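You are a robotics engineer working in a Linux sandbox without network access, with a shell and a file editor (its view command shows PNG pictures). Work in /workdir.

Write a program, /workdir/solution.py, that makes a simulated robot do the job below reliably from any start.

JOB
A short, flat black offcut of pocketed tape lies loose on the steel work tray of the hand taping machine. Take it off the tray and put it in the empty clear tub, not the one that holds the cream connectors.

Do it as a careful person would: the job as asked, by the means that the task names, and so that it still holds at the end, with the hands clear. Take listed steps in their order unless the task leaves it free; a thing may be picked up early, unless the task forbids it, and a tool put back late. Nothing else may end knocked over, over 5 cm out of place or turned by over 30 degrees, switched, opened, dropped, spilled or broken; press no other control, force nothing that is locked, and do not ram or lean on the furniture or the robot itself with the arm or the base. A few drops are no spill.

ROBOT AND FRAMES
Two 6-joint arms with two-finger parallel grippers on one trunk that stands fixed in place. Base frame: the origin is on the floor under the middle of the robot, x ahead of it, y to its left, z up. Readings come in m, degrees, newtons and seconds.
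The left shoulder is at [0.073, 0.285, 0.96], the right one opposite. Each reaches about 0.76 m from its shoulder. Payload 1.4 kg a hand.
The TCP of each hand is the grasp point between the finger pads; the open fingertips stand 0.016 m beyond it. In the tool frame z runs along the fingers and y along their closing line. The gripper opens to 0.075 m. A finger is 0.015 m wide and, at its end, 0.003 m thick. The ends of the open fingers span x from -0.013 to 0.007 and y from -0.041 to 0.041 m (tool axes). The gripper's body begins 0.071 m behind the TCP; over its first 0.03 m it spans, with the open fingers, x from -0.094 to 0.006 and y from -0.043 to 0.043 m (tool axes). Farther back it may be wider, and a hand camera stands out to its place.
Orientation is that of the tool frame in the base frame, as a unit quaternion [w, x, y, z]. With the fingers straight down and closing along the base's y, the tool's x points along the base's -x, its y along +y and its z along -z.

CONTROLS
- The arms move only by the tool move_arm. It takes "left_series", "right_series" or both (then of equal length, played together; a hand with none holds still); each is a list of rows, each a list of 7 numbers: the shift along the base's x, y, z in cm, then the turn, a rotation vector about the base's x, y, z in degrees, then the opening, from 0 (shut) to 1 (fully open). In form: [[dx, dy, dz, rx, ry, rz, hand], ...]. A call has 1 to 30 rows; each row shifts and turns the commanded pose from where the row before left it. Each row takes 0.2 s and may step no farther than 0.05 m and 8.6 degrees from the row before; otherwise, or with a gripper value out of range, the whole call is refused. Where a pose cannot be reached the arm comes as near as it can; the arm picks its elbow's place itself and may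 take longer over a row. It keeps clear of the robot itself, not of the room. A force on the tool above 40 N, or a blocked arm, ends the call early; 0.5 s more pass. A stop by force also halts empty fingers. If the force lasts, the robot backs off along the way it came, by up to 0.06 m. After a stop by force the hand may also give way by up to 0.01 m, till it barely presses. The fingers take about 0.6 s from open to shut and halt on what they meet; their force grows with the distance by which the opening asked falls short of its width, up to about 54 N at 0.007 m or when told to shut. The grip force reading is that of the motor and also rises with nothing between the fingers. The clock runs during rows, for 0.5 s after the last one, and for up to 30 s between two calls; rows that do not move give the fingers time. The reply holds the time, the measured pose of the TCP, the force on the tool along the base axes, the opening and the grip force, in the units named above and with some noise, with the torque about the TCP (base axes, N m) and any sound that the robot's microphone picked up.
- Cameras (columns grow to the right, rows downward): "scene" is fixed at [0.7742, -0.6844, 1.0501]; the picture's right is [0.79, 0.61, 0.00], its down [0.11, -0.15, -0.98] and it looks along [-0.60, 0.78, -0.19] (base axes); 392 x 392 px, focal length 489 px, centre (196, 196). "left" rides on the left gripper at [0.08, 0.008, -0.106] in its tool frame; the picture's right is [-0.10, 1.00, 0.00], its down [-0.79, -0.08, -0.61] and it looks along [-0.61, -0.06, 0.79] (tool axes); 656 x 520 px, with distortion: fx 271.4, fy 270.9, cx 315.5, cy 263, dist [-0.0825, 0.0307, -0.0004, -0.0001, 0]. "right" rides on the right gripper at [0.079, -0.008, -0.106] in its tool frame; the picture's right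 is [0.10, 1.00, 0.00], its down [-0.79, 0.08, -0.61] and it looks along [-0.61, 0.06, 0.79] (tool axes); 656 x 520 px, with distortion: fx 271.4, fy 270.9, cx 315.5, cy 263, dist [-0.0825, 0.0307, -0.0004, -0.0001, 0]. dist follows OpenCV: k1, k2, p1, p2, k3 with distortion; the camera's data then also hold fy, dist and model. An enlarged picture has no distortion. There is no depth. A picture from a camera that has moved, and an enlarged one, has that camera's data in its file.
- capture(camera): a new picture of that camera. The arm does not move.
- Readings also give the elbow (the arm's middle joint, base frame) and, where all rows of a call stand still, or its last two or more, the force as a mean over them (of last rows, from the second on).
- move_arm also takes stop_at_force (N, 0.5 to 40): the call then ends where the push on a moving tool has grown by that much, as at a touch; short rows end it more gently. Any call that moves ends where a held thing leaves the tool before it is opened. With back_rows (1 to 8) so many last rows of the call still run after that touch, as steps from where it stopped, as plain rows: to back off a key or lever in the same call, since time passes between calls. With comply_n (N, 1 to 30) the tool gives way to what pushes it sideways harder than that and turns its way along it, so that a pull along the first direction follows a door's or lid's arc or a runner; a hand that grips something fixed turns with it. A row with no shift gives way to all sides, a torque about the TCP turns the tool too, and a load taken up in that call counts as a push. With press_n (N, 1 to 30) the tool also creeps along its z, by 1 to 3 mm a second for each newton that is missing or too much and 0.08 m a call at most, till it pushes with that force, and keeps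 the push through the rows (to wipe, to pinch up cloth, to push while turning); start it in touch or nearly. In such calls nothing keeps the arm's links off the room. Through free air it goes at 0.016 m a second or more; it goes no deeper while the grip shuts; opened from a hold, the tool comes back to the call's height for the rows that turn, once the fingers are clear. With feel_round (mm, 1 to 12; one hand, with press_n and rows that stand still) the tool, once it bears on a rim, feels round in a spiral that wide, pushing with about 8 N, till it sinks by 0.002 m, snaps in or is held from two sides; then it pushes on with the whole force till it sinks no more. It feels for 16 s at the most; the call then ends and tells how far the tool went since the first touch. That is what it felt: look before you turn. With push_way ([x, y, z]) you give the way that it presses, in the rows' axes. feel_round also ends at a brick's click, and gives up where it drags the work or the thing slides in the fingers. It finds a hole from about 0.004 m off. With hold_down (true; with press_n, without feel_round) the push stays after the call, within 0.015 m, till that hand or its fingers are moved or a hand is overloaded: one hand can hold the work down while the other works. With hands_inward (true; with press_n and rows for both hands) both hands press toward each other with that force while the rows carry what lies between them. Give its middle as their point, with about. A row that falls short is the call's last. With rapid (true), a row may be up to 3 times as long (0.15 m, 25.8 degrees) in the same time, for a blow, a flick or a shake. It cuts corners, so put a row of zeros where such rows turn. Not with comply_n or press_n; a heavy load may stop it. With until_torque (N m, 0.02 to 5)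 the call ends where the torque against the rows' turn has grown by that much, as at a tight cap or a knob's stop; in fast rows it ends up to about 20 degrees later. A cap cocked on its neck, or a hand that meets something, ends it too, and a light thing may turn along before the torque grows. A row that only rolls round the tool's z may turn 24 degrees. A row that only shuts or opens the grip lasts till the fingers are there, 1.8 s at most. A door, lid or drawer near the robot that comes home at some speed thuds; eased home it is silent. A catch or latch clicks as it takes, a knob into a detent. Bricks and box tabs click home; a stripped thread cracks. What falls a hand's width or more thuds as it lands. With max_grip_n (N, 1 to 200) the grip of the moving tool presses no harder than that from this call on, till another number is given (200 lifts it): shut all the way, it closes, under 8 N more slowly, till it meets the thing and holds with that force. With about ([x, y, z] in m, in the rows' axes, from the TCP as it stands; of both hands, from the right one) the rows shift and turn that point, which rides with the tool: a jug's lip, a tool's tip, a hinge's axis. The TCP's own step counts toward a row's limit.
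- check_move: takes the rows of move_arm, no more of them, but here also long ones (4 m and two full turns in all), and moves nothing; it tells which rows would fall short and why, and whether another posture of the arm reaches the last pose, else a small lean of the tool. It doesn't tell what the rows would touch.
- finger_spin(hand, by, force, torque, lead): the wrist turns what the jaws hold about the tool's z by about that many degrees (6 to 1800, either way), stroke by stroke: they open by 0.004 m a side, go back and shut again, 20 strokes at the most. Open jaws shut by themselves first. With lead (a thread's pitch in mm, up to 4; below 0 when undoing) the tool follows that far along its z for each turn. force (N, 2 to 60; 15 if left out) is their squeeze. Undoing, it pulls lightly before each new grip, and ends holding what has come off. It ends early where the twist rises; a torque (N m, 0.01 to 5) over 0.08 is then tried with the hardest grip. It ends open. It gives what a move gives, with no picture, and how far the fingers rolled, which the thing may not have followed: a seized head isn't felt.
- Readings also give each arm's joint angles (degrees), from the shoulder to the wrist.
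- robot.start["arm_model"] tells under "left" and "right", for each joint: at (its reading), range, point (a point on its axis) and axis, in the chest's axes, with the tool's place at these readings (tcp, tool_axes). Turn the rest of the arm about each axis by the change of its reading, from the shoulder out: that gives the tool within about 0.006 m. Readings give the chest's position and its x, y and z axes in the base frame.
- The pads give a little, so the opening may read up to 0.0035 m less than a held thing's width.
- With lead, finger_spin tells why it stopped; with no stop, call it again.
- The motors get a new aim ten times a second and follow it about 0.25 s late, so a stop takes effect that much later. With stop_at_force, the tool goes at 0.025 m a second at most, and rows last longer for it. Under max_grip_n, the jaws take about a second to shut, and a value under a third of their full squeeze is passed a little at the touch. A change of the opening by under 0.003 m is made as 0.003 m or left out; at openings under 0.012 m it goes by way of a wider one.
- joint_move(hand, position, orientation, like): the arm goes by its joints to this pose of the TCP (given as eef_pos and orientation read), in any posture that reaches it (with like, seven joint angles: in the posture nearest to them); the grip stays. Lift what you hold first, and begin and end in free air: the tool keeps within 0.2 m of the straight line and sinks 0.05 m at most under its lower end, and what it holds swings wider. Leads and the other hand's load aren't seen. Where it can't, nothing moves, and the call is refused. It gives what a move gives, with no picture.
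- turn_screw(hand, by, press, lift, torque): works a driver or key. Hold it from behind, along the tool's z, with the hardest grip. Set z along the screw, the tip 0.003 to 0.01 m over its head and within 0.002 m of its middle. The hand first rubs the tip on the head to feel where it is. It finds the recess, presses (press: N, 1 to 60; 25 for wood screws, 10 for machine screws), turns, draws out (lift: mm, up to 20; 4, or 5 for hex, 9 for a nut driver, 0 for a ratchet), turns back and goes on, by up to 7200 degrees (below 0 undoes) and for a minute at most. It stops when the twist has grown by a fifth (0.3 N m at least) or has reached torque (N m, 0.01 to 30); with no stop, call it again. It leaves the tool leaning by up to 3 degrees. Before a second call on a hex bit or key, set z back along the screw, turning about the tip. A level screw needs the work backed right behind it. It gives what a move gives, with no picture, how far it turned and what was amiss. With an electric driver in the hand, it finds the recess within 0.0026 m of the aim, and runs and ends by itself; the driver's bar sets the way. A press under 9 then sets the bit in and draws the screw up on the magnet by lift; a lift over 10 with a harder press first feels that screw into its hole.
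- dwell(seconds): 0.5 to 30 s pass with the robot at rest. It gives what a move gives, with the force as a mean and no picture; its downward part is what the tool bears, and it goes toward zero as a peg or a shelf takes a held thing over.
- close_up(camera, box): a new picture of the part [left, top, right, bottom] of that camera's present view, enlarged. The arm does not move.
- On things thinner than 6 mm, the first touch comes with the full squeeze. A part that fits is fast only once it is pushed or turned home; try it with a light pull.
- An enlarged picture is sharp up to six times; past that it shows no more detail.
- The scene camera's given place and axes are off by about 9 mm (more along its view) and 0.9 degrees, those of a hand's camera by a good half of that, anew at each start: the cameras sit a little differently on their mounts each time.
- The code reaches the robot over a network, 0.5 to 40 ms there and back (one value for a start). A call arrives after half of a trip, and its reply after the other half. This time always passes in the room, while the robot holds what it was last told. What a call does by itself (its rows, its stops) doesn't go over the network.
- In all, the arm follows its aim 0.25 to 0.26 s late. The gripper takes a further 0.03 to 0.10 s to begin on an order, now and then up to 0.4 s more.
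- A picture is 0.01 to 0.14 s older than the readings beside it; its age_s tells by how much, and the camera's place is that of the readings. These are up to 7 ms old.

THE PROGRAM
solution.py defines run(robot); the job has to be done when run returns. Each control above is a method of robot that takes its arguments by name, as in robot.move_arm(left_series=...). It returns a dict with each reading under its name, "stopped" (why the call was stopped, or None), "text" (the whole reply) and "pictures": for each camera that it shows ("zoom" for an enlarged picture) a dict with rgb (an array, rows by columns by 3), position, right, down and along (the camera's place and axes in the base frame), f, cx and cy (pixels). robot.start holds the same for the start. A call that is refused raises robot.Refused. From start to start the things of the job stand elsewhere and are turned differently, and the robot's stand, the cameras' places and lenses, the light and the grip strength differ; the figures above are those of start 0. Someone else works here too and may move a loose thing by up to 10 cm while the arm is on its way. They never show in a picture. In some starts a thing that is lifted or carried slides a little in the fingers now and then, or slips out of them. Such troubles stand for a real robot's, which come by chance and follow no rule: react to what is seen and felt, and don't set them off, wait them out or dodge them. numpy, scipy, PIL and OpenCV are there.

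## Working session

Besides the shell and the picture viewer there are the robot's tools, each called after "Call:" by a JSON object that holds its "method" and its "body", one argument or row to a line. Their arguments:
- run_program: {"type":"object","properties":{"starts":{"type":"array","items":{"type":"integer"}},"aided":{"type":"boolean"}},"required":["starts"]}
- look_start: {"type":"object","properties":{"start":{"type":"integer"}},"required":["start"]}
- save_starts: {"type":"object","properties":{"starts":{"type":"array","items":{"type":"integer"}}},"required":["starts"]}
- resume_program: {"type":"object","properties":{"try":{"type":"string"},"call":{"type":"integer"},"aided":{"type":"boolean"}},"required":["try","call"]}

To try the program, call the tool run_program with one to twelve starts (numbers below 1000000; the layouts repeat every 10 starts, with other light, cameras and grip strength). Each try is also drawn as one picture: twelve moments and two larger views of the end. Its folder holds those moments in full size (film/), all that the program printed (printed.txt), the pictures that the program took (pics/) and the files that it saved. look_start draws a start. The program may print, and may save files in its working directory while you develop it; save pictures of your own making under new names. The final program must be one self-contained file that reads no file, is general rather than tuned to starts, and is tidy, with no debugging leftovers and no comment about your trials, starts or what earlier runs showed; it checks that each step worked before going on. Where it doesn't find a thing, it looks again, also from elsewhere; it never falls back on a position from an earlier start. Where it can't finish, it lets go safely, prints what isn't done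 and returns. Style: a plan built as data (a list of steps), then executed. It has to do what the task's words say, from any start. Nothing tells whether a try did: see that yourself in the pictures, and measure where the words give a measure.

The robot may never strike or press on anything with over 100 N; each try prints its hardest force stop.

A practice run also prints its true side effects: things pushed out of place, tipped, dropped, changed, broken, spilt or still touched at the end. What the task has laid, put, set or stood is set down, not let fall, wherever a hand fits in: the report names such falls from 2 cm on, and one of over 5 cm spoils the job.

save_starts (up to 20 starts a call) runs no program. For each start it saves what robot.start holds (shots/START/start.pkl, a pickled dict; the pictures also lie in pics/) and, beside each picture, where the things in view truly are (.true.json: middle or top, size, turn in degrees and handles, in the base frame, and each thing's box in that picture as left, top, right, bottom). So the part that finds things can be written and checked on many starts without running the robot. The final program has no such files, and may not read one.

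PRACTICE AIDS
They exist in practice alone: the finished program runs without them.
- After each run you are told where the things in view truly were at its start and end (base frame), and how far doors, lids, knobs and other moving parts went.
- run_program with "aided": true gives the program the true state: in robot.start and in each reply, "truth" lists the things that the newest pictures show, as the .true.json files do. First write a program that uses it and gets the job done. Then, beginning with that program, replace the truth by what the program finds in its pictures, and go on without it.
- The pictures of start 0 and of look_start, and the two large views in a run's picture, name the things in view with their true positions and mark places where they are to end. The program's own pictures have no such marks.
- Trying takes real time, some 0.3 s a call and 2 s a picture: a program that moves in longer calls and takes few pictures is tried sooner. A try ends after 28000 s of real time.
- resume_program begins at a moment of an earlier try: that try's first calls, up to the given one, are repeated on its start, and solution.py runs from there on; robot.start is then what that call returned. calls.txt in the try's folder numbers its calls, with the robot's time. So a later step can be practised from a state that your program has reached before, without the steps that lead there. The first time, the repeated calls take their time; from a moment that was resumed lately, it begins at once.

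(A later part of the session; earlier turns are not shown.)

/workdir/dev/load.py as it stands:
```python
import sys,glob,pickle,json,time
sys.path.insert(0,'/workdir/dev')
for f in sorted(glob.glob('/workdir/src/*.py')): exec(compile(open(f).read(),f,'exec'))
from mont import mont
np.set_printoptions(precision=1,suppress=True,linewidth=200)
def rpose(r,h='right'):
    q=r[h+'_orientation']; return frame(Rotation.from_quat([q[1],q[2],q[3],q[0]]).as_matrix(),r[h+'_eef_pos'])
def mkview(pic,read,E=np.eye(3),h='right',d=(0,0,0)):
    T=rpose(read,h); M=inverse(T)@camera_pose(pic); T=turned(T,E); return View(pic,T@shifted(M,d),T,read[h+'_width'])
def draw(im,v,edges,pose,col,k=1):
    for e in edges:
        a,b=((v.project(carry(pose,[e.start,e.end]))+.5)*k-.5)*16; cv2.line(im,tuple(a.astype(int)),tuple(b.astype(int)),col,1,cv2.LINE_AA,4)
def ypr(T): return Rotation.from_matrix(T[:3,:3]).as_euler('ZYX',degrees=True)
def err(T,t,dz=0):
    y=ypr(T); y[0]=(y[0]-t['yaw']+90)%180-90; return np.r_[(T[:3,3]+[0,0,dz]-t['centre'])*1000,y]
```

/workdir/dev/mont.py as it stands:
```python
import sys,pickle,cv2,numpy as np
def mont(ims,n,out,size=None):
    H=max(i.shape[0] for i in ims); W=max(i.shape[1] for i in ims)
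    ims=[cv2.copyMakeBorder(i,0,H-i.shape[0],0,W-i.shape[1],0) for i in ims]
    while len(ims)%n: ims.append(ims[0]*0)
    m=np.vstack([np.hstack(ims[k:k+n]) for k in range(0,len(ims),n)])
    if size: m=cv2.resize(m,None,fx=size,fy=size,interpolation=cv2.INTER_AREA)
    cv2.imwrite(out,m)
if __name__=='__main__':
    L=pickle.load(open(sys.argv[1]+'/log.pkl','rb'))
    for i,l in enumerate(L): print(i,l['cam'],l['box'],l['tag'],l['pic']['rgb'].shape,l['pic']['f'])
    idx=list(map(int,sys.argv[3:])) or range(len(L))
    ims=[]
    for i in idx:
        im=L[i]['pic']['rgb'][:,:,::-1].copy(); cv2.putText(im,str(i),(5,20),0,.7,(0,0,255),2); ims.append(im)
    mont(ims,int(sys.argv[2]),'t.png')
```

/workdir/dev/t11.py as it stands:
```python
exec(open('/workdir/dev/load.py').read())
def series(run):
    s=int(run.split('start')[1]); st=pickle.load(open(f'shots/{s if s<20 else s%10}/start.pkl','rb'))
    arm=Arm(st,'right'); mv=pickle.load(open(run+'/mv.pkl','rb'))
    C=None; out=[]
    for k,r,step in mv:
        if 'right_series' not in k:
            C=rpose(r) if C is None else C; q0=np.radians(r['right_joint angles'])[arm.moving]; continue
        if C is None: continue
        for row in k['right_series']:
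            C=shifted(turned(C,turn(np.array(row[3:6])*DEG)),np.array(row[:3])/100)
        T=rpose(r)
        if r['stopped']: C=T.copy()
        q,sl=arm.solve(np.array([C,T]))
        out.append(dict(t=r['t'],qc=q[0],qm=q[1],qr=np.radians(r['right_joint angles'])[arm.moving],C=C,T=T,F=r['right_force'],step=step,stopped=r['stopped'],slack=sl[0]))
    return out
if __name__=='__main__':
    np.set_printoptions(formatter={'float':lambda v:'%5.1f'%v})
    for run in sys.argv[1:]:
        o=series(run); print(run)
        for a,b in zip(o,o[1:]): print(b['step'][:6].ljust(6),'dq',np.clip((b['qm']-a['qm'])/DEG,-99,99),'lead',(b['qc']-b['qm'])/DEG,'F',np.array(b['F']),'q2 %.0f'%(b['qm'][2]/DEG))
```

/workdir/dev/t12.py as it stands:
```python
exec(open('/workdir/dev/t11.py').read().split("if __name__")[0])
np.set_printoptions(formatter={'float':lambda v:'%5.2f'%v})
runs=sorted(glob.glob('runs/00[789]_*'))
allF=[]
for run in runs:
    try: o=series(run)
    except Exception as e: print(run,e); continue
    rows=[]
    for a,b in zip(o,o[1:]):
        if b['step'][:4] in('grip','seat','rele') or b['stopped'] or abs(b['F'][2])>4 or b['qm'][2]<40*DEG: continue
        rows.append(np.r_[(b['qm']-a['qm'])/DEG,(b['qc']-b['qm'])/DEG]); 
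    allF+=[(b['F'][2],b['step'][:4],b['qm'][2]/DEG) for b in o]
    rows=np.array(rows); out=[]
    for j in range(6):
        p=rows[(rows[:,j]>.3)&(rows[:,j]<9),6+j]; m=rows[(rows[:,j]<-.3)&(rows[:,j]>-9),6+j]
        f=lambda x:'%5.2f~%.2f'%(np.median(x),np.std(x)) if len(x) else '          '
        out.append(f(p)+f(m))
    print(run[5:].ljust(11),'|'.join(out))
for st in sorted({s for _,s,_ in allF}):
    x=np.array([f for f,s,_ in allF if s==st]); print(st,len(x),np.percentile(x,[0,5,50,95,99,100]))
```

Call:
{"method": "run_program", "body": {
  "starts": [31,32,33,35,38],
  "aided": true
}}

```text
start 31: the program ran to its end; ended at 297 s after 196 calls; force stops 0; side effects: near taper spare tub was pushed out of place; picture: runs/010_start31/film.png
truly, at the start (base frame, m): tape sample middle [0.427, -0.08, 0.739], turned 103.0 degrees; near hand taper reject tub middle [0.573, -0.095, 0.766], turned -98.0 degrees; near hand taper feed button middle [0.248, -0.04, 0.718], slid to -0.0 (shut 0.0, open 0.004); bent-pin connector middle [0.468, 0.12, 0.747], turned -83.0 degrees; bent-pin connector middle [0.468, 0.158, 0.747], turned -84.0 degrees; connector middle [0.463, 0.199, 0.747], turned -84.0 degrees; connector feed tub middle [0.49, 0.18, 0.758], turned -86.0 degrees; bent-pin connector middle [0.519, 0.123, 0.747], turned -95.0 degrees; connector middle [0.461, 0.238, 0.747], turned -77.0 degrees; bent-pin connector middle [0.516, 0.162, 0.747], turned -91.0 degrees; connector middle [0.512, 0.203, 0.747], turned -86.0 degrees; connector middle [0.511, 0.241, 0.747], turned -77.0 degrees
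truly, at the end (base frame, m): tape sample middle [0.525, -0.115, 0.762], turned 60.0 degrees; near hand taper reject tub middle [0.524, -0.116, 0.766], turned -90.0 degrees; bent-pin connector middle [0.468, 0.12, 0.747], turned -83.0 degrees; bent-pin connector middle [0.519, 0.123, 0.747], turned -95.0 degrees; bent-pin connector middle [0.468, 0.158, 0.747], turned -84.0 degrees; bent-pin connector middle [0.516, 0.162, 0.747], turned -91.0 degrees; connector feed tub middle [0.49, 0.18, 0.758], turned -86.0 degrees; near hand taper feed button middle [0.248, -0.04, 0.718], slid to -0.0 (shut 0.0, open 0.004); connector middle [0.463, 0.199, 0.747], turned -84.0 degrees; connector middle [0.512, 0.203, 0.747], turned -86.0 degrees; connector middle [0.461, 0.238, 0.747], turned -77.0 degrees; connector middle [0.511, 0.241, 0.747], turned -77.0 degrees
truly, parts that move: near hand taper feed button slides from 0 (shut) to 4 (open) mm: -0 at the start, -0 to -0 on the way, -0 at the end
3 0.0  
      mv r 7 t=291.5 cmd [ 4.4  2.5 80.4] [ 0.6 -1.1 -0. ] pos [534.9 -95.3 852.7] F [-0.2, 0.6, -1.8] w 34.3 0.2  
      mv r 2 t=292.5 cmd [2.7 6.4 9.6] [ 1.8 -1.  -0.2] pos [538.  -91.1 862.8] F [-0.2, -0.4, -1.5] w 34.3 0.0  
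== check that it lies in the tub
    pic 61 [136, 0, 656, 411]
     find_tape ('err[ 5.9  4.7  0.7  0.2 15.6 19.7] true tilt 14', '0.72 0.81') (0.2s)
     find_tub ('err[ 6.9  5.  -1.4  0.4 -0.3 -0.3] true tilt 0', '0.47 0.71') (0.2s)
     find_tub ('err[ 5.9  4.7 -0.1 -1.8  0.2 -0.2] true tilt 0', '0.48 0.70') (0.2s)
     find_tub ('err[ 2.1 -0.7  4.4 -1.3 -0.   0.4] true tilt 0', '0.51 0.65') (0.2s)
     see_tub (np.True_, 'err[ 2.1 -0.7  4.4 -1.3 -0.   0.4] true tilt 0') (0.5s)
     lies_in (np.True_, 'low wall -4.7 z -6.0 | high wall 3.8 z 37.3..50.7 | ypr [151.5  15.7  20.1]') (0.0s)
      mv r 16 t=297.2 cmd [-92.3  54.5  94.6] [ 20.5  19.5 -53.8] pos [450.8 -35.8 970.2] F [-10.7, -7.3, -4.1] w 34.3 0.1  
Done: the offcut lies in the empty tub.

start 32: the program ran to its end; ended at 96 s after 65 calls; force stops 0; side effects: none; picture: runs/010_start32/film.png
truly, at the start (base frame, m): tape sample middle [0.445, -0.024, 0.739], turned -64.0 degrees; near hand taper reject tub middle [0.58, 0.024, 0.766], turned 101.0 degrees; bent-pin connector middle [0.468, 0.189, 0.747], turned -83.0 degrees; near hand taper feed button middle [0.248, -0.04, 0.718], slid to -0.0 (shut 0.0, open 0.004); bent-pin connector middle [0.468, 0.227, 0.747], turned -84.0 degrees; connector middle [0.463, 0.268, 0.747], turned -84.0 degrees; connector feed tub middle [0.49, 0.249, 0.758], turned -86.0 degrees; bent-pin connector middle [0.519, 0.192, 0.747], turned -95.0 degrees; bent-pin connector middle [0.516, 0.231, 0.747], turned -91.0 degrees; connector middle [0.461, 0.307, 0.747], turned -77.0 degrees; connector middle [0.512, 0.272, 0.747], turned -86.0 degrees; connector middle [0.511, 0.31, 0.747], turned -77.0 degrees
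truly, at the end (base frame, m): tape sample middle [0.53, 0.051, 0.762], turned -105.0 degrees; near hand taper reject tub middle [0.529, 0.049, 0.766], turned 105.0 degrees; near hand taper feed button middle [0.248, -0.04, 0.718], slid to -0.0 (shut 0.0, open 0.004); bent-pin connector middle [0.468, 0.189, 0.747], turned -83.0 degrees; bent-pin connector middle [0.519, 0.192, 0.747], turned -95.0 degrees; bent-pin connector middle [0.468, 0.227, 0.747], turned -84.0 degrees; bent-pin connector middle [0.516, 0.231, 0.747], turned -91.0 degrees; connector middle [0.463, 0.268, 0.747], turned -84.0 degrees; connector middle [0.461, 0.307, 0.747], turned -77.0 degrees; connector feed tub middle [0.49, 0.249, 0.758], turned -86.0 degrees; connector middle [0.512, 0.272, 0.747], turned -86.0 degrees; connector middle [0.511, 0.31, 0.747], turned -77.0 degrees
truly, parts that move: near hand taper feed button slides from 0 (shut) to 4 (open) mm: -0 at the start, -0 to -0 on the way, -0 at the end
 (0.3s)
== release it
      mv r 3 t=88.8 cmd [0. 0. 0.] [0. 0. 0.] pos [528.2  77.4 793.3] F [-6.3, -5.4, 0.3] w 34.0 0.0  
      mv r 7 t=90.8 cmd [ 2.4  1.9 79.2] [ 0.6 -0.7 -0. ] pos [528.8  76.9 856. ] F [0.2, -0.9, -2.8] w 34.0 0.1  
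== check that it lies in the tub
    pic 23 [96, 0, 620, 416]
     find_tape ('err[-3.2 14.1 10.5 -0.2 14.4  5.5] true tilt 14', '0.74 0.79') (0.3s)
     find_tub ('err[-1.1  3.3  9.4 -1.  -0.1  0.2] true tilt 0', '0.45 0.67') (0.2s)
     find_tub ('err[-3.8 14.4  9.6 -0.6 -0.1  0.2] true tilt 0', '0.48 0.68') (0.2s)
     find_tub ('err[-3.8 14.6  9.7 -0.4 -0.2  0.2] true tilt 0', '0.49 0.68') (0.2s)
     see_tub (np.True_, 'err[-3.8 14.6  9.7 -0.4 -0.2  0.2] true tilt 0') (0.5s)
     lies_in (np.True_, 'low wall -1.0 z 3.0 | high wall -1.6 z 42.6..50.7 | ypr [150.3  14.3   5.8]') (0.0s)
      mv r 17 t=95.7 cmd [ -85.7 -108.7  102.3] [ -0.4  29.  -71.2] pos [442.4 -27.9 963.2] F [10.3, 7.8, 4.2] w 34.0 0.1  
Done: the offcut lies in the empty tub.

start 33: the program ran to its end; ended at 223 s after 157 calls; force stops 0; side effects: near taper spare tub was pushed out of place; picture: runs/010_start33/film.png
truly, at the start (base frame, m): tape sample middle [0.432, -0.013, 0.739], turned 59.0 degrees; near hand taper reject tub middle [0.575, -0.046, 0.766], turned -93.0 degrees; near hand taper feed button middle [0.248, -0.04, 0.718], slid to -0.0 (shut 0.0, open 0.004); bent-pin connector middle [0.468, 0.119, 0.747], turned -83.0 degrees; bent-pin connector middle [0.468, 0.157, 0.747], turned -84.0 degrees; connector middle [0.463, 0.198, 0.747], turned -84.0 degrees; connector feed tub middle [0.49, 0.179, 0.758], turned -86.0 degrees; connector middle [0.461, 0.237, 0.747], turned -77.0 degrees; bent-pin connector middle [0.519, 0.122, 0.747], turned -95.0 degrees; bent-pin connector middle [0.516, 0.161, 0.747], turned -91.0 degrees; connector middle [0.512, 0.202, 0.747], turned -86.0 degrees; connector middle [0.511, 0.24, 0.747], turned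 -77.0 degrees
truly, at the end (base frame, m): tape sample middle [0.551, -0.091, 0.762], turned 50.0 degrees; near hand taper reject tub middle [0.549, -0.092, 0.766], turned -101.0 degrees; bent-pin connector middle [0.468, 0.119, 0.747], turned -83.0 degrees; bent-pin connector middle [0.519, 0.122, 0.747], turned -95.0 degrees; bent-pin connector middle [0.468, 0.157, 0.747], turned -84.0 degrees; bent-pin connector middle [0.516, 0.161, 0.747], turned -91.0 degrees; connector feed tub middle [0.49, 0.179, 0.758], turned -86.0 degrees; near hand taper feed button middle [0.248, -0.04, 0.718], slid to -0.0 (shut 0.0, open 0.004); connector middle [0.463, 0.198, 0.747], turned -84.0 degrees; connector middle [0.512, 0.202, 0.747], turned -86.0 degrees; connector middle [0.461, 0.237, 0.747], turned -77.0 degrees; connector middle [0.511, 0.24, 0.747], turned -77.0 degrees
truly, parts that move: near hand taper feed button slides from 0 (shut) to 4 (open) mm: -0 at the start, -0 to -0 on the way, -0 at the end
3s)
== release it
      mv r 3 t=216.6 cmd [0. 0. 0.] [0. 0. 0.] pos [562.6 -71.2 785.8] F [-6.0, -2.9, 0.2] w 34.1 0.1  
      mv r 7 t=218.6 cmd [ 3.5  1.8 80.3] [ 0.5 -0.9 -0. ] pos [563.1 -71.  849.4] F [-0.7, -1.0, -2.4] w 34.1 0.0  
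== check that it lies in the tub
    pic 53 [116, 0, 640, 416]
     find_tape ('err[ 3.6  3.2  0.9 -0.5 13.5 11.9] true tilt 14', '0.64 0.82') (0.2s)
     find_tub ('err[ 2.3 -0.8  1.7  0.3 -0.   0. ] true tilt 0', '0.51 0.61') (0.2s)
     find_tub ('err[ 3.4  4.   0.9 -0.2  0.3 -0.2] true tilt 0', '0.50 0.66') (0.2s)
     find_tub ('err[ 2.6  6.3  3.2 -0.6  0.1  0.5] true tilt 0', '0.51 0.69') (0.2s)
     see_tub (np.True_, 'err[ 2.6  6.3  3.2 -0.6  0.1  0.5] true tilt 0') (0.6s)
     lies_in (np.True_, 'low wall 2.3 z -0.6 | high wall -1.1 z 37.4..48.1 | ypr [151.3  13.8  12.3]') (0.0s)
      mv r 14 t=222.7 cmd [-124.2   29.8  102.4] [ 12.3  18.4 -46.3] pos [443.2 -40.9 957.4] F [6.3, 3.4, 2.7] w 34.1 0.1  
Done: the offcut lies in the empty tub.

start 35: the program ran to its end; ended at 73 s after 52 calls; force stops 0; side effects: none; picture: runs/010_start35/film.png
truly, at the start (base frame, m): tape sample middle [0.464, -0.087, 0.739], turned -105.0 degrees; near hand taper reject tub middle [0.579, -0.079, 0.766], turned -101.0 degrees; bent-pin connector middle [0.468, 0.114, 0.747], turned -83.0 degrees; bent-pin connector middle [0.468, 0.152, 0.747], turned -84.0 degrees; connector middle [0.463, 0.193, 0.747], turned -84.0 degrees; connector feed tub middle [0.49, 0.174, 0.758], turned -86.0 degrees; connector middle [0.461, 0.232, 0.747], turned -77.0 degrees; near hand taper feed button middle [0.248, -0.04, 0.718], slid to -0.0 (shut 0.0, open 0.004); bent-pin connector middle [0.519, 0.117, 0.747], turned -95.0 degrees; bent-pin connector middle [0.516, 0.156, 0.747], turned -91.0 degrees; connector middle [0.512, 0.197, 0.747], turned -86.0 degrees; connector middle [0.511, 0.235, 0.747], turned -77.0 degrees
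truly, at the end (base frame, m): tape sample middle [0.579, -0.076, 0.762], turned 108.0 degrees; near hand taper reject tub middle [0.578, -0.075, 0.766], turned -102.0 degrees; bent-pin connector middle [0.468, 0.114, 0.747], turned -83.0 degrees; bent-pin connector middle [0.519, 0.117, 0.747], turned -95.0 degrees; bent-pin connector middle [0.468, 0.152, 0.747], turned -84.0 degrees; bent-pin connector middle [0.516, 0.156, 0.747], turned -91.0 degrees; connector feed tub middle [0.49, 0.174, 0.758], turned -86.0 degrees; near hand taper feed button middle [0.248, -0.04, 0.718], slid to -0.0 (shut 0.0, open 0.004); connector middle [0.463, 0.193, 0.747], turned -84.0 degrees; connector middle [0.512, 0.197, 0.747], turned -86.0 degrees; connector middle [0.461, 0.232, 0.747], turned -77.0 degrees; connector middle [0.511, 0.235, 0.747], turned -77.0 degrees
truly, parts that move: near hand taper feed button slides from 0 (shut) to 4 (open) mm: -0 at the start, -0 to -0 on the way, -0 at the end
     find_tub ('err[ 0.3  4.2  6.8  1.6 -0.   0. ] true tilt 0', '0.54 0.63') (0.2s)
     see_tub (np.True_, 'err[3.4 0.7 3.4 1.8 0.1 0.1] true tilt 0') (0.6s)
     lies_in (np.False_, 'low wall -9.2 z 3.2 | high wall 10.0 z 45.7..59.0 | ypr [-151.7  -15.4   19.7]') (0.0s)
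Setback in 'check that it lies in the tub': the offcut is not seen wholly in the tub
== survey the tray
      mv r 15 t=70.2 cmd [-145.6   64.7   93.9] [-5.6 22.  69. ] pos [442.7 -36.7 965.9] F [0.8, -0.1, 0.0] w 74.4 0.0  
    pic 19 None
    pic 20 [128, 17, 457, 278]
     find_tub ('err[-41.   23.    6.1  -3.1   0.2  -0.4] true tilt 0', '0.21 1.00') (0.7s)
     find_tub ('err[-0.6 15.2 -1.7 -0.5 -0.1  0.3] true tilt 0', '0.43 0.74') (1.5s)
    pic 21 [185, 148, 381, 304]
     find_tape ('err[ -2.5  15.1   0.4   0.6 -11.7  -0.2] true tilt 14', '0.51 0.72') (0.2s)
     lies_in (np.True_, 'low wall 2.0 z 9.1 | high wall -1.2 z 43.0..49.1 | ypr [-150.6  -12.2    0.6]') (0.0s)
Done: the offcut lies in the empty tub.

start 38: the program ran to its end; ended at 84 s after 60 calls; force stops 0; side effects: none; picture: runs/010_start38/film.png
truly, at the start (base frame, m): tape sample middle [0.462, -0.065, 0.739], turned -77.0 degrees; near hand taper reject tub middle [0.575, 0.023, 0.766], turned -93.0 degrees; near hand taper feed button middle [0.248, -0.04, 0.718], slid to -0.0 (shut 0.0, open 0.004); bent-pin connector middle [0.468, 0.188, 0.747], turned -83.0 degrees; bent-pin connector middle [0.468, 0.226, 0.747], turned -84.0 degrees; connector middle [0.463, 0.267, 0.747], turned -84.0 degrees; bent-pin connector middle [0.519, 0.191, 0.747], turned -95.0 degrees; connector feed tub middle [0.49, 0.248, 0.758], turned -86.0 degrees; bent-pin connector middle [0.516, 0.23, 0.747], turned -91.0 degrees; connector middle [0.461, 0.306, 0.747], turned -77.0 degrees; connector middle [0.512, 0.271, 0.747], turned -86.0 degrees; connector middle [0.511, 0.309, 0.747], turned -77.0 degrees
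truly, at the end (base frame, m): tape sample middle [0.575, 0.02, 0.762], turned -124.0 degrees; near hand taper reject tub middle [0.574, 0.019, 0.766], turned -94.0 degrees; near hand taper feed button middle [0.248, -0.04, 0.718], slid to -0.0 (shut 0.0, open 0.004); bent-pin connector middle [0.468, 0.188, 0.747], turned -83.0 degrees; bent-pin connector middle [0.519, 0.191, 0.747], turned -95.0 degrees; bent-pin connector middle [0.468, 0.226, 0.747], turned -84.0 degrees; bent-pin connector middle [0.516, 0.23, 0.747], turned -91.0 degrees; connector middle [0.463, 0.267, 0.747], turned -84.0 degrees; connector feed tub middle [0.49, 0.248, 0.758], turned -86.0 degrees; connector middle [0.461, 0.306, 0.747], turned -77.0 degrees; connector middle [0.512, 0.271, 0.747], turned -86.0 degrees; connector middle [0.511, 0.309, 0.747], turned -77.0 degrees
truly, parts that move: near hand taper feed button slides from 0 (shut) to 4 (open) mm: -0 at the start, -0 to -0 on the way, -0 at the end
4.0 0.1  
      mv r 8 t=78.6 cmd [ 3.5  1.8 92.3] [ 0.4 -0.9  0. ] pos [574.4  16.2 841.3] F [-1.2, -0.8, -1.7] w 34.0 0.0  
      mv r 3 t=79.7 cmd [ 1.1  2.5 11.9] [ 0.5 -0.9  0.4] pos [578.   18.7 858.4] F [-5.2, -1.8, -1.4] w 34.0 0.0  
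== check that it lies in the tub
    pic 22 [68, 0, 593, 416]
     find_tape ('err[ 7.4 -1.   0.2  2.  13.9 -0.1] true tilt 14', '0.68 0.76') (0.2s)
     find_tub ('err[ 5.3 -6.5  1.3  0.4  0.1 -0. ] true tilt 0', '0.58 0.69') (0.2s)
     find_tub ('err[ 4.9 -7.3  1.9  0.4  0.1  0.2] true tilt 0', '0.58 0.65') (0.2s)
     find_tub ('err[ 5.  -6.6  1.8  0.4  0.2  0.1] true tilt 0', '0.59 0.69') (0.2s)
     see_tub (np.True_, 'err[ 5.  -6.6  1.8  0.4  0.2  0.1] true tilt 0') (0.5s)
     lies_in (np.True_, 'low wall -3.5 z 2.0 | high wall 3.9 z 41.0..46.9 | ypr [151.5  14.1  -0.1]') (0.0s)
      mv r 15 t=84.0 cmd [-139.8  -59.2   93.1] [-15.9  31.5 -53.7] pos [440.2 -39.  953.8] F [8.8, 5.5, 2.3] w 34.0 0.1  
Done: the offcut lies in the empty tub.
```

```bash
cd /workdir && cat > dev/v.sh <<'E'
#!/bin/sh
# compact log: v.sh RUN [from-pattern] [n]
sed -n "/${2:-==}/,\$p" runs/$1/printed.txt | grep -vE 'find_tub|^ +pic|^ *$' | sed -E "s/array\(//g; s/np\.(float64|True_|False_)/\1/g; s/ \([0-9.]+s\)//; s/true tilt/tt/; s/[']//g; s/  +/ /g; s/\[ /[/g; s/\]\)/]/g; s/ w [0-9.]+ [0-9.]+//" | cut -c1-170 | head -${3:-60}
E
chmod +x dev/v.sh; for s in 31 32 33 35 38; do echo "## $s"; grep -E 'Setback' runs/010_start$s/printed.txt | cut -c1-130; done; dev/v.sh 010_start33 '== carry' 62
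```

```text
## 31
Setback in 'line up over the offcut': the offcut is no longer where it was
Setback in 'seat it under the rim': the offcut did not go under the rim
Setback in 'seat it under the rim': the offcut did not go under the rim
Setback in 'carry it to the empty tub': the tub is no longer where it was
Setback in 'seat it under the rim': the offcut did not go under the rim
Setback in 'seat it under the rim': the offcut did not go under the rim
Setback in 'seat it under the rim': the offcut did not go under the rim
Setback in 'carry it to the empty tub': the offcut does not go into the tub in this hold
## 32
Setback in 'carry it to the empty tub': the right arm was stopped: stopped in row 7 (right hand): the held thing left the tool; th
## 33
Setback in 'seat it under the rim': the offcut did not go under the rim
Setback in 'seat it under the rim': the offcut did not go under the rim
Setback in 'seat it under the rim': the offcut did not go under the rim
Setback in 'carry it to the empty tub': the offcut does not go into the tub in this hold
Setback in 'seat it under the rim': the offcut did not go under the rim
## 35
Setback in 'line up over the offcut': no hold on the offcut leaves the hand enough room
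Setback in 'check that it lies in the tub': the offcut is not seen wholly in the tub
## 38
Setback in 'line up over the offcut': the offcut is no longer where it was
== carry it to the empty tub
 choose_placing ([-1, 1], 16, yaw, 66, hold, [-27.1, 0.6, 16.2], [0.8, 15.6, 180. ])
 sighting_pose ([57.1, 2.6, 8. ], [-120.1, 12.1, 14.7])
 mv r 11 t=33.1 cmd [128.3 -80.6 24.1] [3.2 -18. 0.2] pos [573.6 -60.2 852. ] F [1.0, 0.7, -2.6] 
 find_tape (err[3.9 2.8 1. -0.5 11.8 14.1] tt 17, 0.57 0.74)
 see_tub (True_, err[7.6 2.7 -0.1 -0.5 0.2 -0.1] tt 0)
== lower one end into the tub
 sighting_pose ([90. , 2.3, 5. ], [-121.5, -0.1, 16.2])
 mv r 5 t=35.9 cmd [-19.2 -20.7 -24.8] [-12. 4.4 -1.9] pos [561. -80.4 845. ] F [1.6, -0.7, 1.9] 
 sighting_pose ([56.7, 3.1, 8.6], [-121.4, 12.9, 16.2])
 mv r 6 t=37.8 cmd [11.2 19.4 24.3] [11.3 -6. -0.4] pos [569.2 -62. 854.5] F [5.2, 3.8, -1.6] 
 sighting_pose ([80.9, 11. , 37.8], [-121.4, 25.9, 16.2])
 mv r 9 t=40.2 cmd [-21.2 -33.8 26.9] [12.2 -6.7 0.1] pos [548.4 -95.8 882.9] F [4.6, 3.3, -0.5] 
 mv r 9 t=42.6 cmd [46.6 77.6 -7.4] [-0.8 0.4 0.3] pos [596.4 -19. 887.7] F [-6.3, -3.4, 0.1] 
 mv r 4 t=44.0 cmd [-1.8 0.1 -6.2] [-0.4 1.1 -0.6] pos [594.5 -19.4 880.8] F [-6.4, -2.6, 0.1] 
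 mv r 6 t=45.8 cmd [-0.3 0.2 -35.9] [0.1 0.1 0.1] pos [595.5 -17.9 848.2] F [-4.3, -2.0, 2.6] 
 mv r 6 t=47.5 cmd [-1. -1.8 -36.7] [-0.1 0. 0.2] pos [595.1 -18.5 813.2] F [0.7, -0.2, 0.8] 
 find_tape (err[2.9 5.3 1.3 0.2 25.7 15.8] tt 29, 0.56 0.74)
 tape_corners_in_tub (low wall -10.3 z 11.2 | high wall -0.8 z 80.8..91.7 | ypr [151.6 25.8 15.4], tip, [-31.1, 0.5, 0.5], [0.3, 15.5, 180. ])
== seat it under the rim
 mv r 5 t=49.3 cmd [-8.3 -9.5 -3.9] [-1.7 -0.1 -0.9] pos [587.2 -26. 798.1] F [5.0, 3.2, -1.1] 
 mv r 3 t=50.4 cmd [-1.5 -2.6 6.2] [-0.1 0.2 -0.1] pos [583.3 -29.5 799.7] F [5.7, 2.7, -2.4] 
 mv r 3 t=51.5 cmd [2.4 1. 4.6] [0.1 -0.3 -0. ] pos [581.4 -30.7 799.2] F [-0.6, 0.2, -2.1] 
 mv r 8 t=53.7 cmd [4.1 8.2 -20.1] [-7.4 4.3 0.2] pos [594.1 -21.8 802. ] F [-6.3, -4.3, 1.3] 
 mv r 4 t=55.0 cmd [-4.4 -1. -12.5] [-0.9 1.3 0.2] pos [595.7 -20.7 800.3] F [-7.1, -3.7, 3.4] 
 mv r 4 t=56.3 cmd [-6. -2.1 -10.8] [-0.7 1.3 -0.1] pos [595.3 -20.1 796.2] F [-4.5, -2.9, 4.5] 
 find_tape (err[1.7 6.3 0.6 -0.2 19. 17.8] tt 25, 0.54 0.74)
 tape_corners_in_tub (low wall -3.7 z 4.5 | high wall -2.7 z 56.9..69.1 | ypr [152.2 19.1 17.3], tip, [-31.1, 0.6, 0.1], [0.4, 12.8, 180. ])
Setback in seat it under the rim: the offcut did not go under the rim
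 mv r 7 t=58.5 cmd [4.7 2.6 83.8] [0.7 -1.3 -0. ] pos [582.4 -25.1 837.8] F [0.3, -0.4, -2.5] 
 mv r 4 t=59.9 cmd [13.3 4.3 29.1] [1.8 -3.9 -0.2] pos [595.4 -19.8 869. ] F [-5.7, -3.3, -2.6] 
== carry it to the empty tub
 choose_placing ([-1, 1], 16, yaw, 64, hold, [-28.1, 0.6, 15.8], [0.4, 12.8, 180. ])
 sighting_pose ([56.7, 3.1, 8.6], [-121.4, 12.9, 16.2])
 mv r 6 t=61.9 cmd [-26.1 -42. -9.4] [-4.9 4.3 0.2] pos [568.5 -59.3 862.5] F [4.4, 2.9, -0.1] 
 find_tape (err[4.2 2.4 1.3 -0.7 12.7 16.3] tt 20, 0.61 0.74)
 see_tub (True_, err[3. -56.3 -1.1 0.1 -0. -0.3] tt 0)
 choose_placing ([-1, 1], 32, yaw, 66, hold, [-28. , 0.6, 15.9], [0.3, 12.8, 180. ])
 sighting_pose ([-0., 0., -0.], [-122.7, 26.2, 32.3])
 mv r 11 t=66.2 cmd [13.9 -25.1 19.5] [4. -20.1 -6.7] pos [583.3 -83.4 882.8] F [4.4, 3.4, -0.3] 
 find_tape (err[3.9 1. 2.4 -1. 26. 32.8] tt 40, 0.56 0.74)
 see_tub (True_, err[11.7 6.3 -4.6 -0.6 -0.1 -0.5] tt 0)
 choose_placing ([-1, 1], 16, yaw, 62, hold, [-28. , 0.5, 15.7], [0.4, 12.9, 180. ])
 sighting_pose ([56.5, 3.3, 8.9], [-123.5, 13.3, 16.4])
 mv r 10 t=70.3 cmd [-15.1 19.8 -34. ] [-3.3 20.3 4.4] pos [571.1 -66.9 860.6] F [-9.4, -4.3, -0.8] 
 find_tape (err[3.6 4.2 0.1 -0.4 13.9 17.5] tt 21, 0.61 0.74)
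 see_tub (True_, err[7.3 4.5 -2.2 0.2 -0. -0.3] tt 0)
== lower one end into the tub
 mv r 6 t=73.2 cmd [18.9 40.6 15.6] [10.9 -5.3 1.1] pos [591.4 -26.9 880.2] F [-1.1, -0.9, 2.1] 
 mv r 6 t=74.9 cmd [-0.4 0.2 -36.5] [-0.1 0.1 0.2] pos [591.2 -26.1 843.6] F [0.4, 0.6, 1.2] 
 mv r 5 t=76.5 cmd [-0.1 -0.6 -34.1] [0.1 -0. 0.1] pos [591. -25.9 810.3] F [0.6, 0.5, 2.4] 
 find_tape (err[3.2 5.5 1.3 0.1 26.2 16.5] tt 30, 0.57 0.74)
 tape_corners_in_tub (low wall -10.1 z 9.8 | high wall -1.3 z 80.0..91.1 | ypr [151.7 26. 16. ], tip, [-31.1, 0.5, -0. ], [0.3, 12.8, 180. ])
== seat it under the rim
 mv r 5 t=78.2 cmd [-8.4 -11.8 -0.2] [-1.6 0. -1.1] pos [580.7 -34.9 796.2] F [4.2, 2.0, -1.6] 
 mv r 3 t=79.4 cmd [-1.1 -2.1 6.1] [-0.2 0. -0.4] pos [579. -37.4 799.2] F [3.0, 2.1, -2.0] 
 mv r 2 t=80.3 cmd [0.5 0.7 3.1] [0.2 -0.4 -0.1] pos [578.8 -37.6 802.2] F [4.7, 2.2, -0.9] 
 mv r 9 t=82.6 cmd [3.1 6.9 -21.9] [-7.7 4.9 0.3] pos [587.6 -30.8 800.8] F [-6.8, -3.2, 1.7] 
 mv r 4 t=83.9 cmd [-3.7 -0.7 -13.5] [-1. 1.5 0.3] pos [590.2 -28.8 795.8] F [0.1, -0.2, 1.4] 
 mv r 4 t=85.3 cmd [-6.5 -2.2 -8.5] [-0.3 1.5 0.2] pos [589.6 -28.7 795.1] F [-1.1, -1.4, 5.3] 
 find_tape (err[1.8 6.3 -0.1 -0. 18.5 17.7] tt 25, 0.55 0.74)
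 tape_corners_in_tub (low wall -2.1 z 6.9 | high wall -4.5 z 57.2..69.3 | ypr [151.7 18.3 17.1], tip, [-31.1, 0.6, -0.4], [0.5, 10.9, 180. ])
```

```bash
cd /workdir && python3 - <<'E'
import sys; sys.path.insert(0,'dev')
from load import *
L=pickle.load(open('runs/010_start33/log.pkl','rb'))
print([(i,l['tag'][:8]) for i,l in enumerate(L[:18])])
ims=[]
for i in (9,12,14,53):
    l=L[i]; im=l['pic']['rgb'][:,:,::-1].copy()
    g=cv2.cvtColor(im,cv2.COLOR_BGR2GRAY).astype(np.float32); lg=np.log(g+25); e=np.clip(128+(cv2.GaussianBlur(lg,(0,0),.7)-cv2.GaussianBlur(lg,(0,0),8))*900,0,255).astype(np.uint8)
    im=cv2.resize(cv2.cvtColor(e,cv2.COLOR_GRAY2BGR),None,fx=1.45,fy=1.45,interpolation=cv2.INTER_CUBIC)
    cv2.putText(im,'%d %s'%(i,l['tag']),(5,20),0,.7,(0,0,255),2); ims.append(im)
mont(ims,2,'t.png')
E
```

```text
[(0, 'survey t'), (1, 'survey t'), (2, 'survey t'), (3, 'line up '), (4, 'line up '), (5, 'line up '), (6, 'line up '), (7, 'lift the'), (8, 'carry it'), (9, 'extra 0'), (10, 'extra 13'), (11, 'extra 26'), (12, 'extra No'), (13, 'lower'), (14, 'seat it '), (15, 'carry it'), (16, 'carry it'), (17, 'carry it')]
```

View /workdir/t.png

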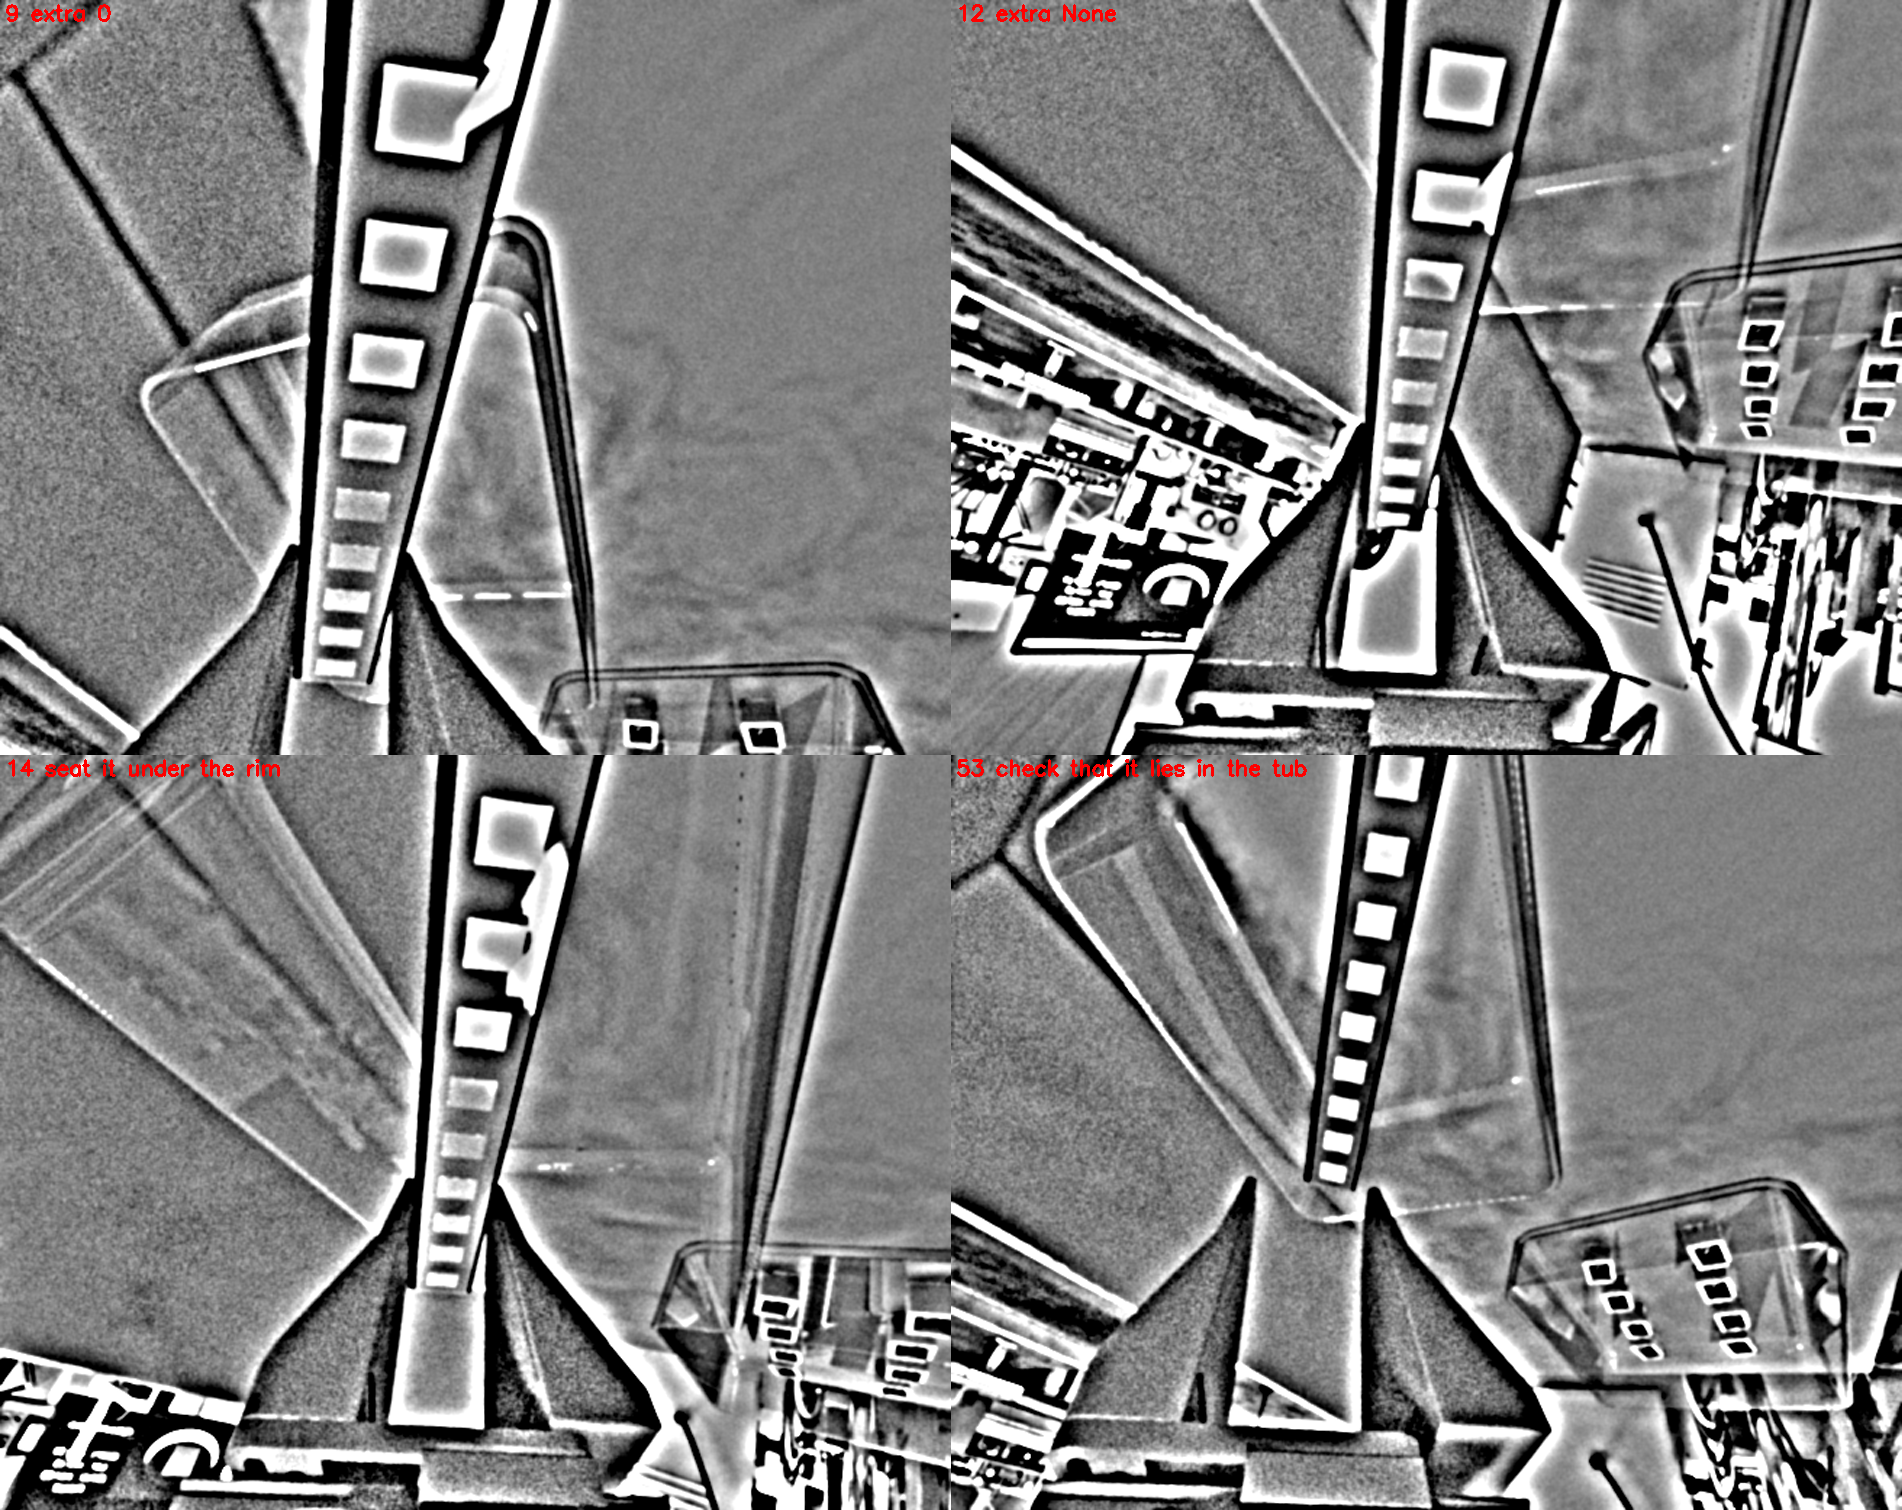

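```bash
cd /workdir && python3 dev/t11.py runs/010_start33 | sed -n '9,36p' | cut -c1-125; sed -i "s/00\[789\]_/010_/; s/in('grip','seat','rele')/in('grip',)/" dev/t12.py; python3 dev/t12.py | head -5
```

```text
grip t dq [  0.0   2.3   0.1  -1.4   0.1   0.0] lead [  0.1   1.6   1.0  -1.8   0.0  -0.0] F [  1.2  -0.6   5.9] q2 67
grip t dq [  0.0  -0.1   0.2  -0.3   0.0   0.0] lead [  0.0   1.9   1.8  -3.4  -0.2  -0.1] F [ -1.1  -1.4   7.9] q2 67
grip t dq [ -0.0  -0.2   0.5  -1.1   0.5  -0.1] lead [  0.1   2.0   1.3  -2.3  -0.7   0.0] F [ -0.1  -0.5   6.1] q2 68
lift t dq [ -0.0  -4.5  -3.6   9.0  -0.0  -0.1] lead [  0.1  -1.1  -0.5   0.5  -0.6   0.2] F [  0.6  -0.5  -2.4] q2 64
lift t dq [ -0.0  -1.3  -3.0   3.4  -0.3   0.1] lead [  0.2  -1.1  -0.4   0.3  -0.2   0.3] F [  1.2   0.6  -1.9] q2 61
carry  dq [-12.8  -1.0   0.1 -14.2   0.8 -14.7] lead [ -0.2  -1.3   0.2  -0.7   0.0  -0.2] F [  1.0   0.7  -2.6] q2 61
extra  dq [  1.4   2.6  -4.5   8.8   8.9  -0.7] lead [  0.2   0.5   0.2  -0.1   0.6  -0.1] F [  1.6  -0.7   1.9] q2 57
extra  dq [ -0.5  -5.5   9.9 -13.0  -5.6   2.5] lead [ -0.2  -1.3   0.6  -0.5  -0.6   0.3] F [  5.2   3.8  -1.6] q2 67
extra  dq [ -5.5 -17.3  28.1 -22.1  -9.9   1.5] lead [ -0.2  -1.0   0.4  -0.4  -0.7  -0.3] F [  4.6   3.3  -0.5] q2 95
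extra  dq [  5.9  16.0 -27.6   9.9   3.6   3.2] lead [  0.1   0.8  -0.8   0.6   0.2   0.5] F [ -6.3  -3.4   0.1] q2 67
lower  dq [  0.1   1.1  -1.2   1.6   0.4   0.5] lead [  0.1   0.5  -0.3  -0.1   0.1   0.6] F [ -6.4  -2.6   0.1] q2 66
lower  dq [  0.0   2.4   3.4  -6.1  -0.1   0.5] lead [  0.1   0.6   0.2  -0.3  -0.0   0.2] F [ -4.3  -2.0   2.6] q2 69
lower  dq [ -0.1   3.1   2.5  -5.3  -0.1   0.0] lead [  0.0   0.5   0.9  -1.0  -0.0  -0.1] F [  0.7  -0.2   0.8] q2 72
seat i dq [  0.2  -0.3   3.7  -2.5   1.6  -0.3] lead [ -0.1  -1.0   1.2  -0.0   0.2  -0.2] F [  5.0   3.2  -1.1] q2 76
seat i dq [ -0.1  -1.0   1.3   0.3  -0.0  -0.0] lead [ -0.1  -1.1   0.3   0.7   0.1  -0.2] F [  5.7   2.7  -2.4] q2 77
seat i dq [ -0.0   0.0  -0.4   1.3  -0.0  -0.2] lead [ -0.1  -1.2  -0.2   0.1   0.2  -0.0] F [ -0.6   0.2  -2.1] q2 76
seat i dq [  1.5   6.9 -16.2  13.9   4.5  -1.2] lead [  0.3   1.2  -0.5   1.0   0.3  -0.3] F [ -6.3  -4.3   1.3] q2 60
seat i dq [  0.0   0.8  -1.2   0.5   0.0  -0.3] lead [  0.4   1.8   0.2   1.1   0.4  -0.0] F [ -7.1  -3.7   3.4] q2 59
seat i dq [  0.2   0.5   0.0  -0.4   0.4  -0.1] lead [  0.3   2.0   0.8   1.7   0.0   0.3] F [ -4.5  -2.9   4.5] q2 59
seat i dq [  0.2  -2.5  -6.7  13.5  -0.1   0.1] lead [  0.1  -1.5   0.1   0.1   0.1   0.2] F [  0.3  -0.4  -2.5] q2 52
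seat i dq [ -0.1  -1.9  -1.7  -0.9   0.3   0.1] lead [  0.1  -1.1  -0.1   0.1   0.2   0.0] F [ -5.7  -3.3  -2.6] q2 51
carry  dq [ -1.8  -6.1  10.5   1.8   0.7  -2.6] lead [ -0.2  -1.2   0.6  -0.6   0.1  -0.5] F [  4.4   2.9  -0.1] q2 61
carry  dq [ -0.6 -13.6  30.0 -36.0   7.8   0.2] lead [ -0.1  -1.0   0.5  -0.6   0.6   0.2] F [  4.4   3.4  -0.3] q2 91
carry  dq [  0.0  11.9 -25.9  32.0  -6.7   0.9] lead [  0.1   0.4  -0.1   0.1  -0.2   0.4] F [ -9.4  -4.3  -0.8] q2 65
lower  dq [  0.6  -0.3  -0.0  -9.6  -5.9   4.2] lead [  0.2   0.3   1.0  -0.9  -0.3   0.2] F [ -1.1  -0.9   2.1] q2 65
lower  dq [  0.1   2.3   4.4  -6.8   0.0  -0.0] lead [  0.1   0.5   0.5  -0.4  -0.4   0.1] F [  0.4   0.6   1.2] q2 69
lower  dq [  0.0   2.8   2.8  -5.8   0.0   0.1] lead [ -0.0   0.7   0.2  -0.2  -0.7  -0.1] F [  0.6   0.5   2.4] q2 72
seat i dq [ -0.0  -0.6   3.7  -1.5   0.9  -0.3] lead [ -0.1  -1.1   0.7   0.3   0.2   0.0] F [  4.2   2.0  -1.6] q2 76
010_start31  0.28~0.20-0.05~0.26| 0.70~0.69-0.91~0.48| 0.59~0.52 0.24~0.71|-0.30~1.48-0.42~0.54| 0.41~0.57-0.28~0.44| 0.21~0.28-0.02~0.37
010_start32  0.27~0.05-0.16~0.01| 0.80~0.18-0.90~0.20| 0.24~0.31-0.64~0.23| 0.44~0.30-0.37~0.31| 0.28~0.15-0.34~0.16| 0.28~0.14-0.21~0.13
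010_start33  0.16~0.14-0.22~0.05| 0.62~0.43-1.13~0.32| 0.53~0.29-0.02~0.48| 0.09~0.48-0.35~0.45| 0.21~0.19-0.35~0.16| 0.25~0.25-0.28~0.15
010_start35  0.23~0.11-0.24~0.04| 0.79~0.29-0.95~0.58| 0.11~0.41-0.64~0.68| 0.34~0.64-0.02~0.29|          -0.50~0.11| 0.25~0.08-0.41~0.22
010_start38  0.31~0.07-0.06~0.13| 0.62~0.52-1.12~0.32| 0.43~0.46 0.13~0.53| 0.22~0.66-0.13~0.42| 0.57~0.26-0.11~0.05| 0.42~0.11-0.14~0.22
```

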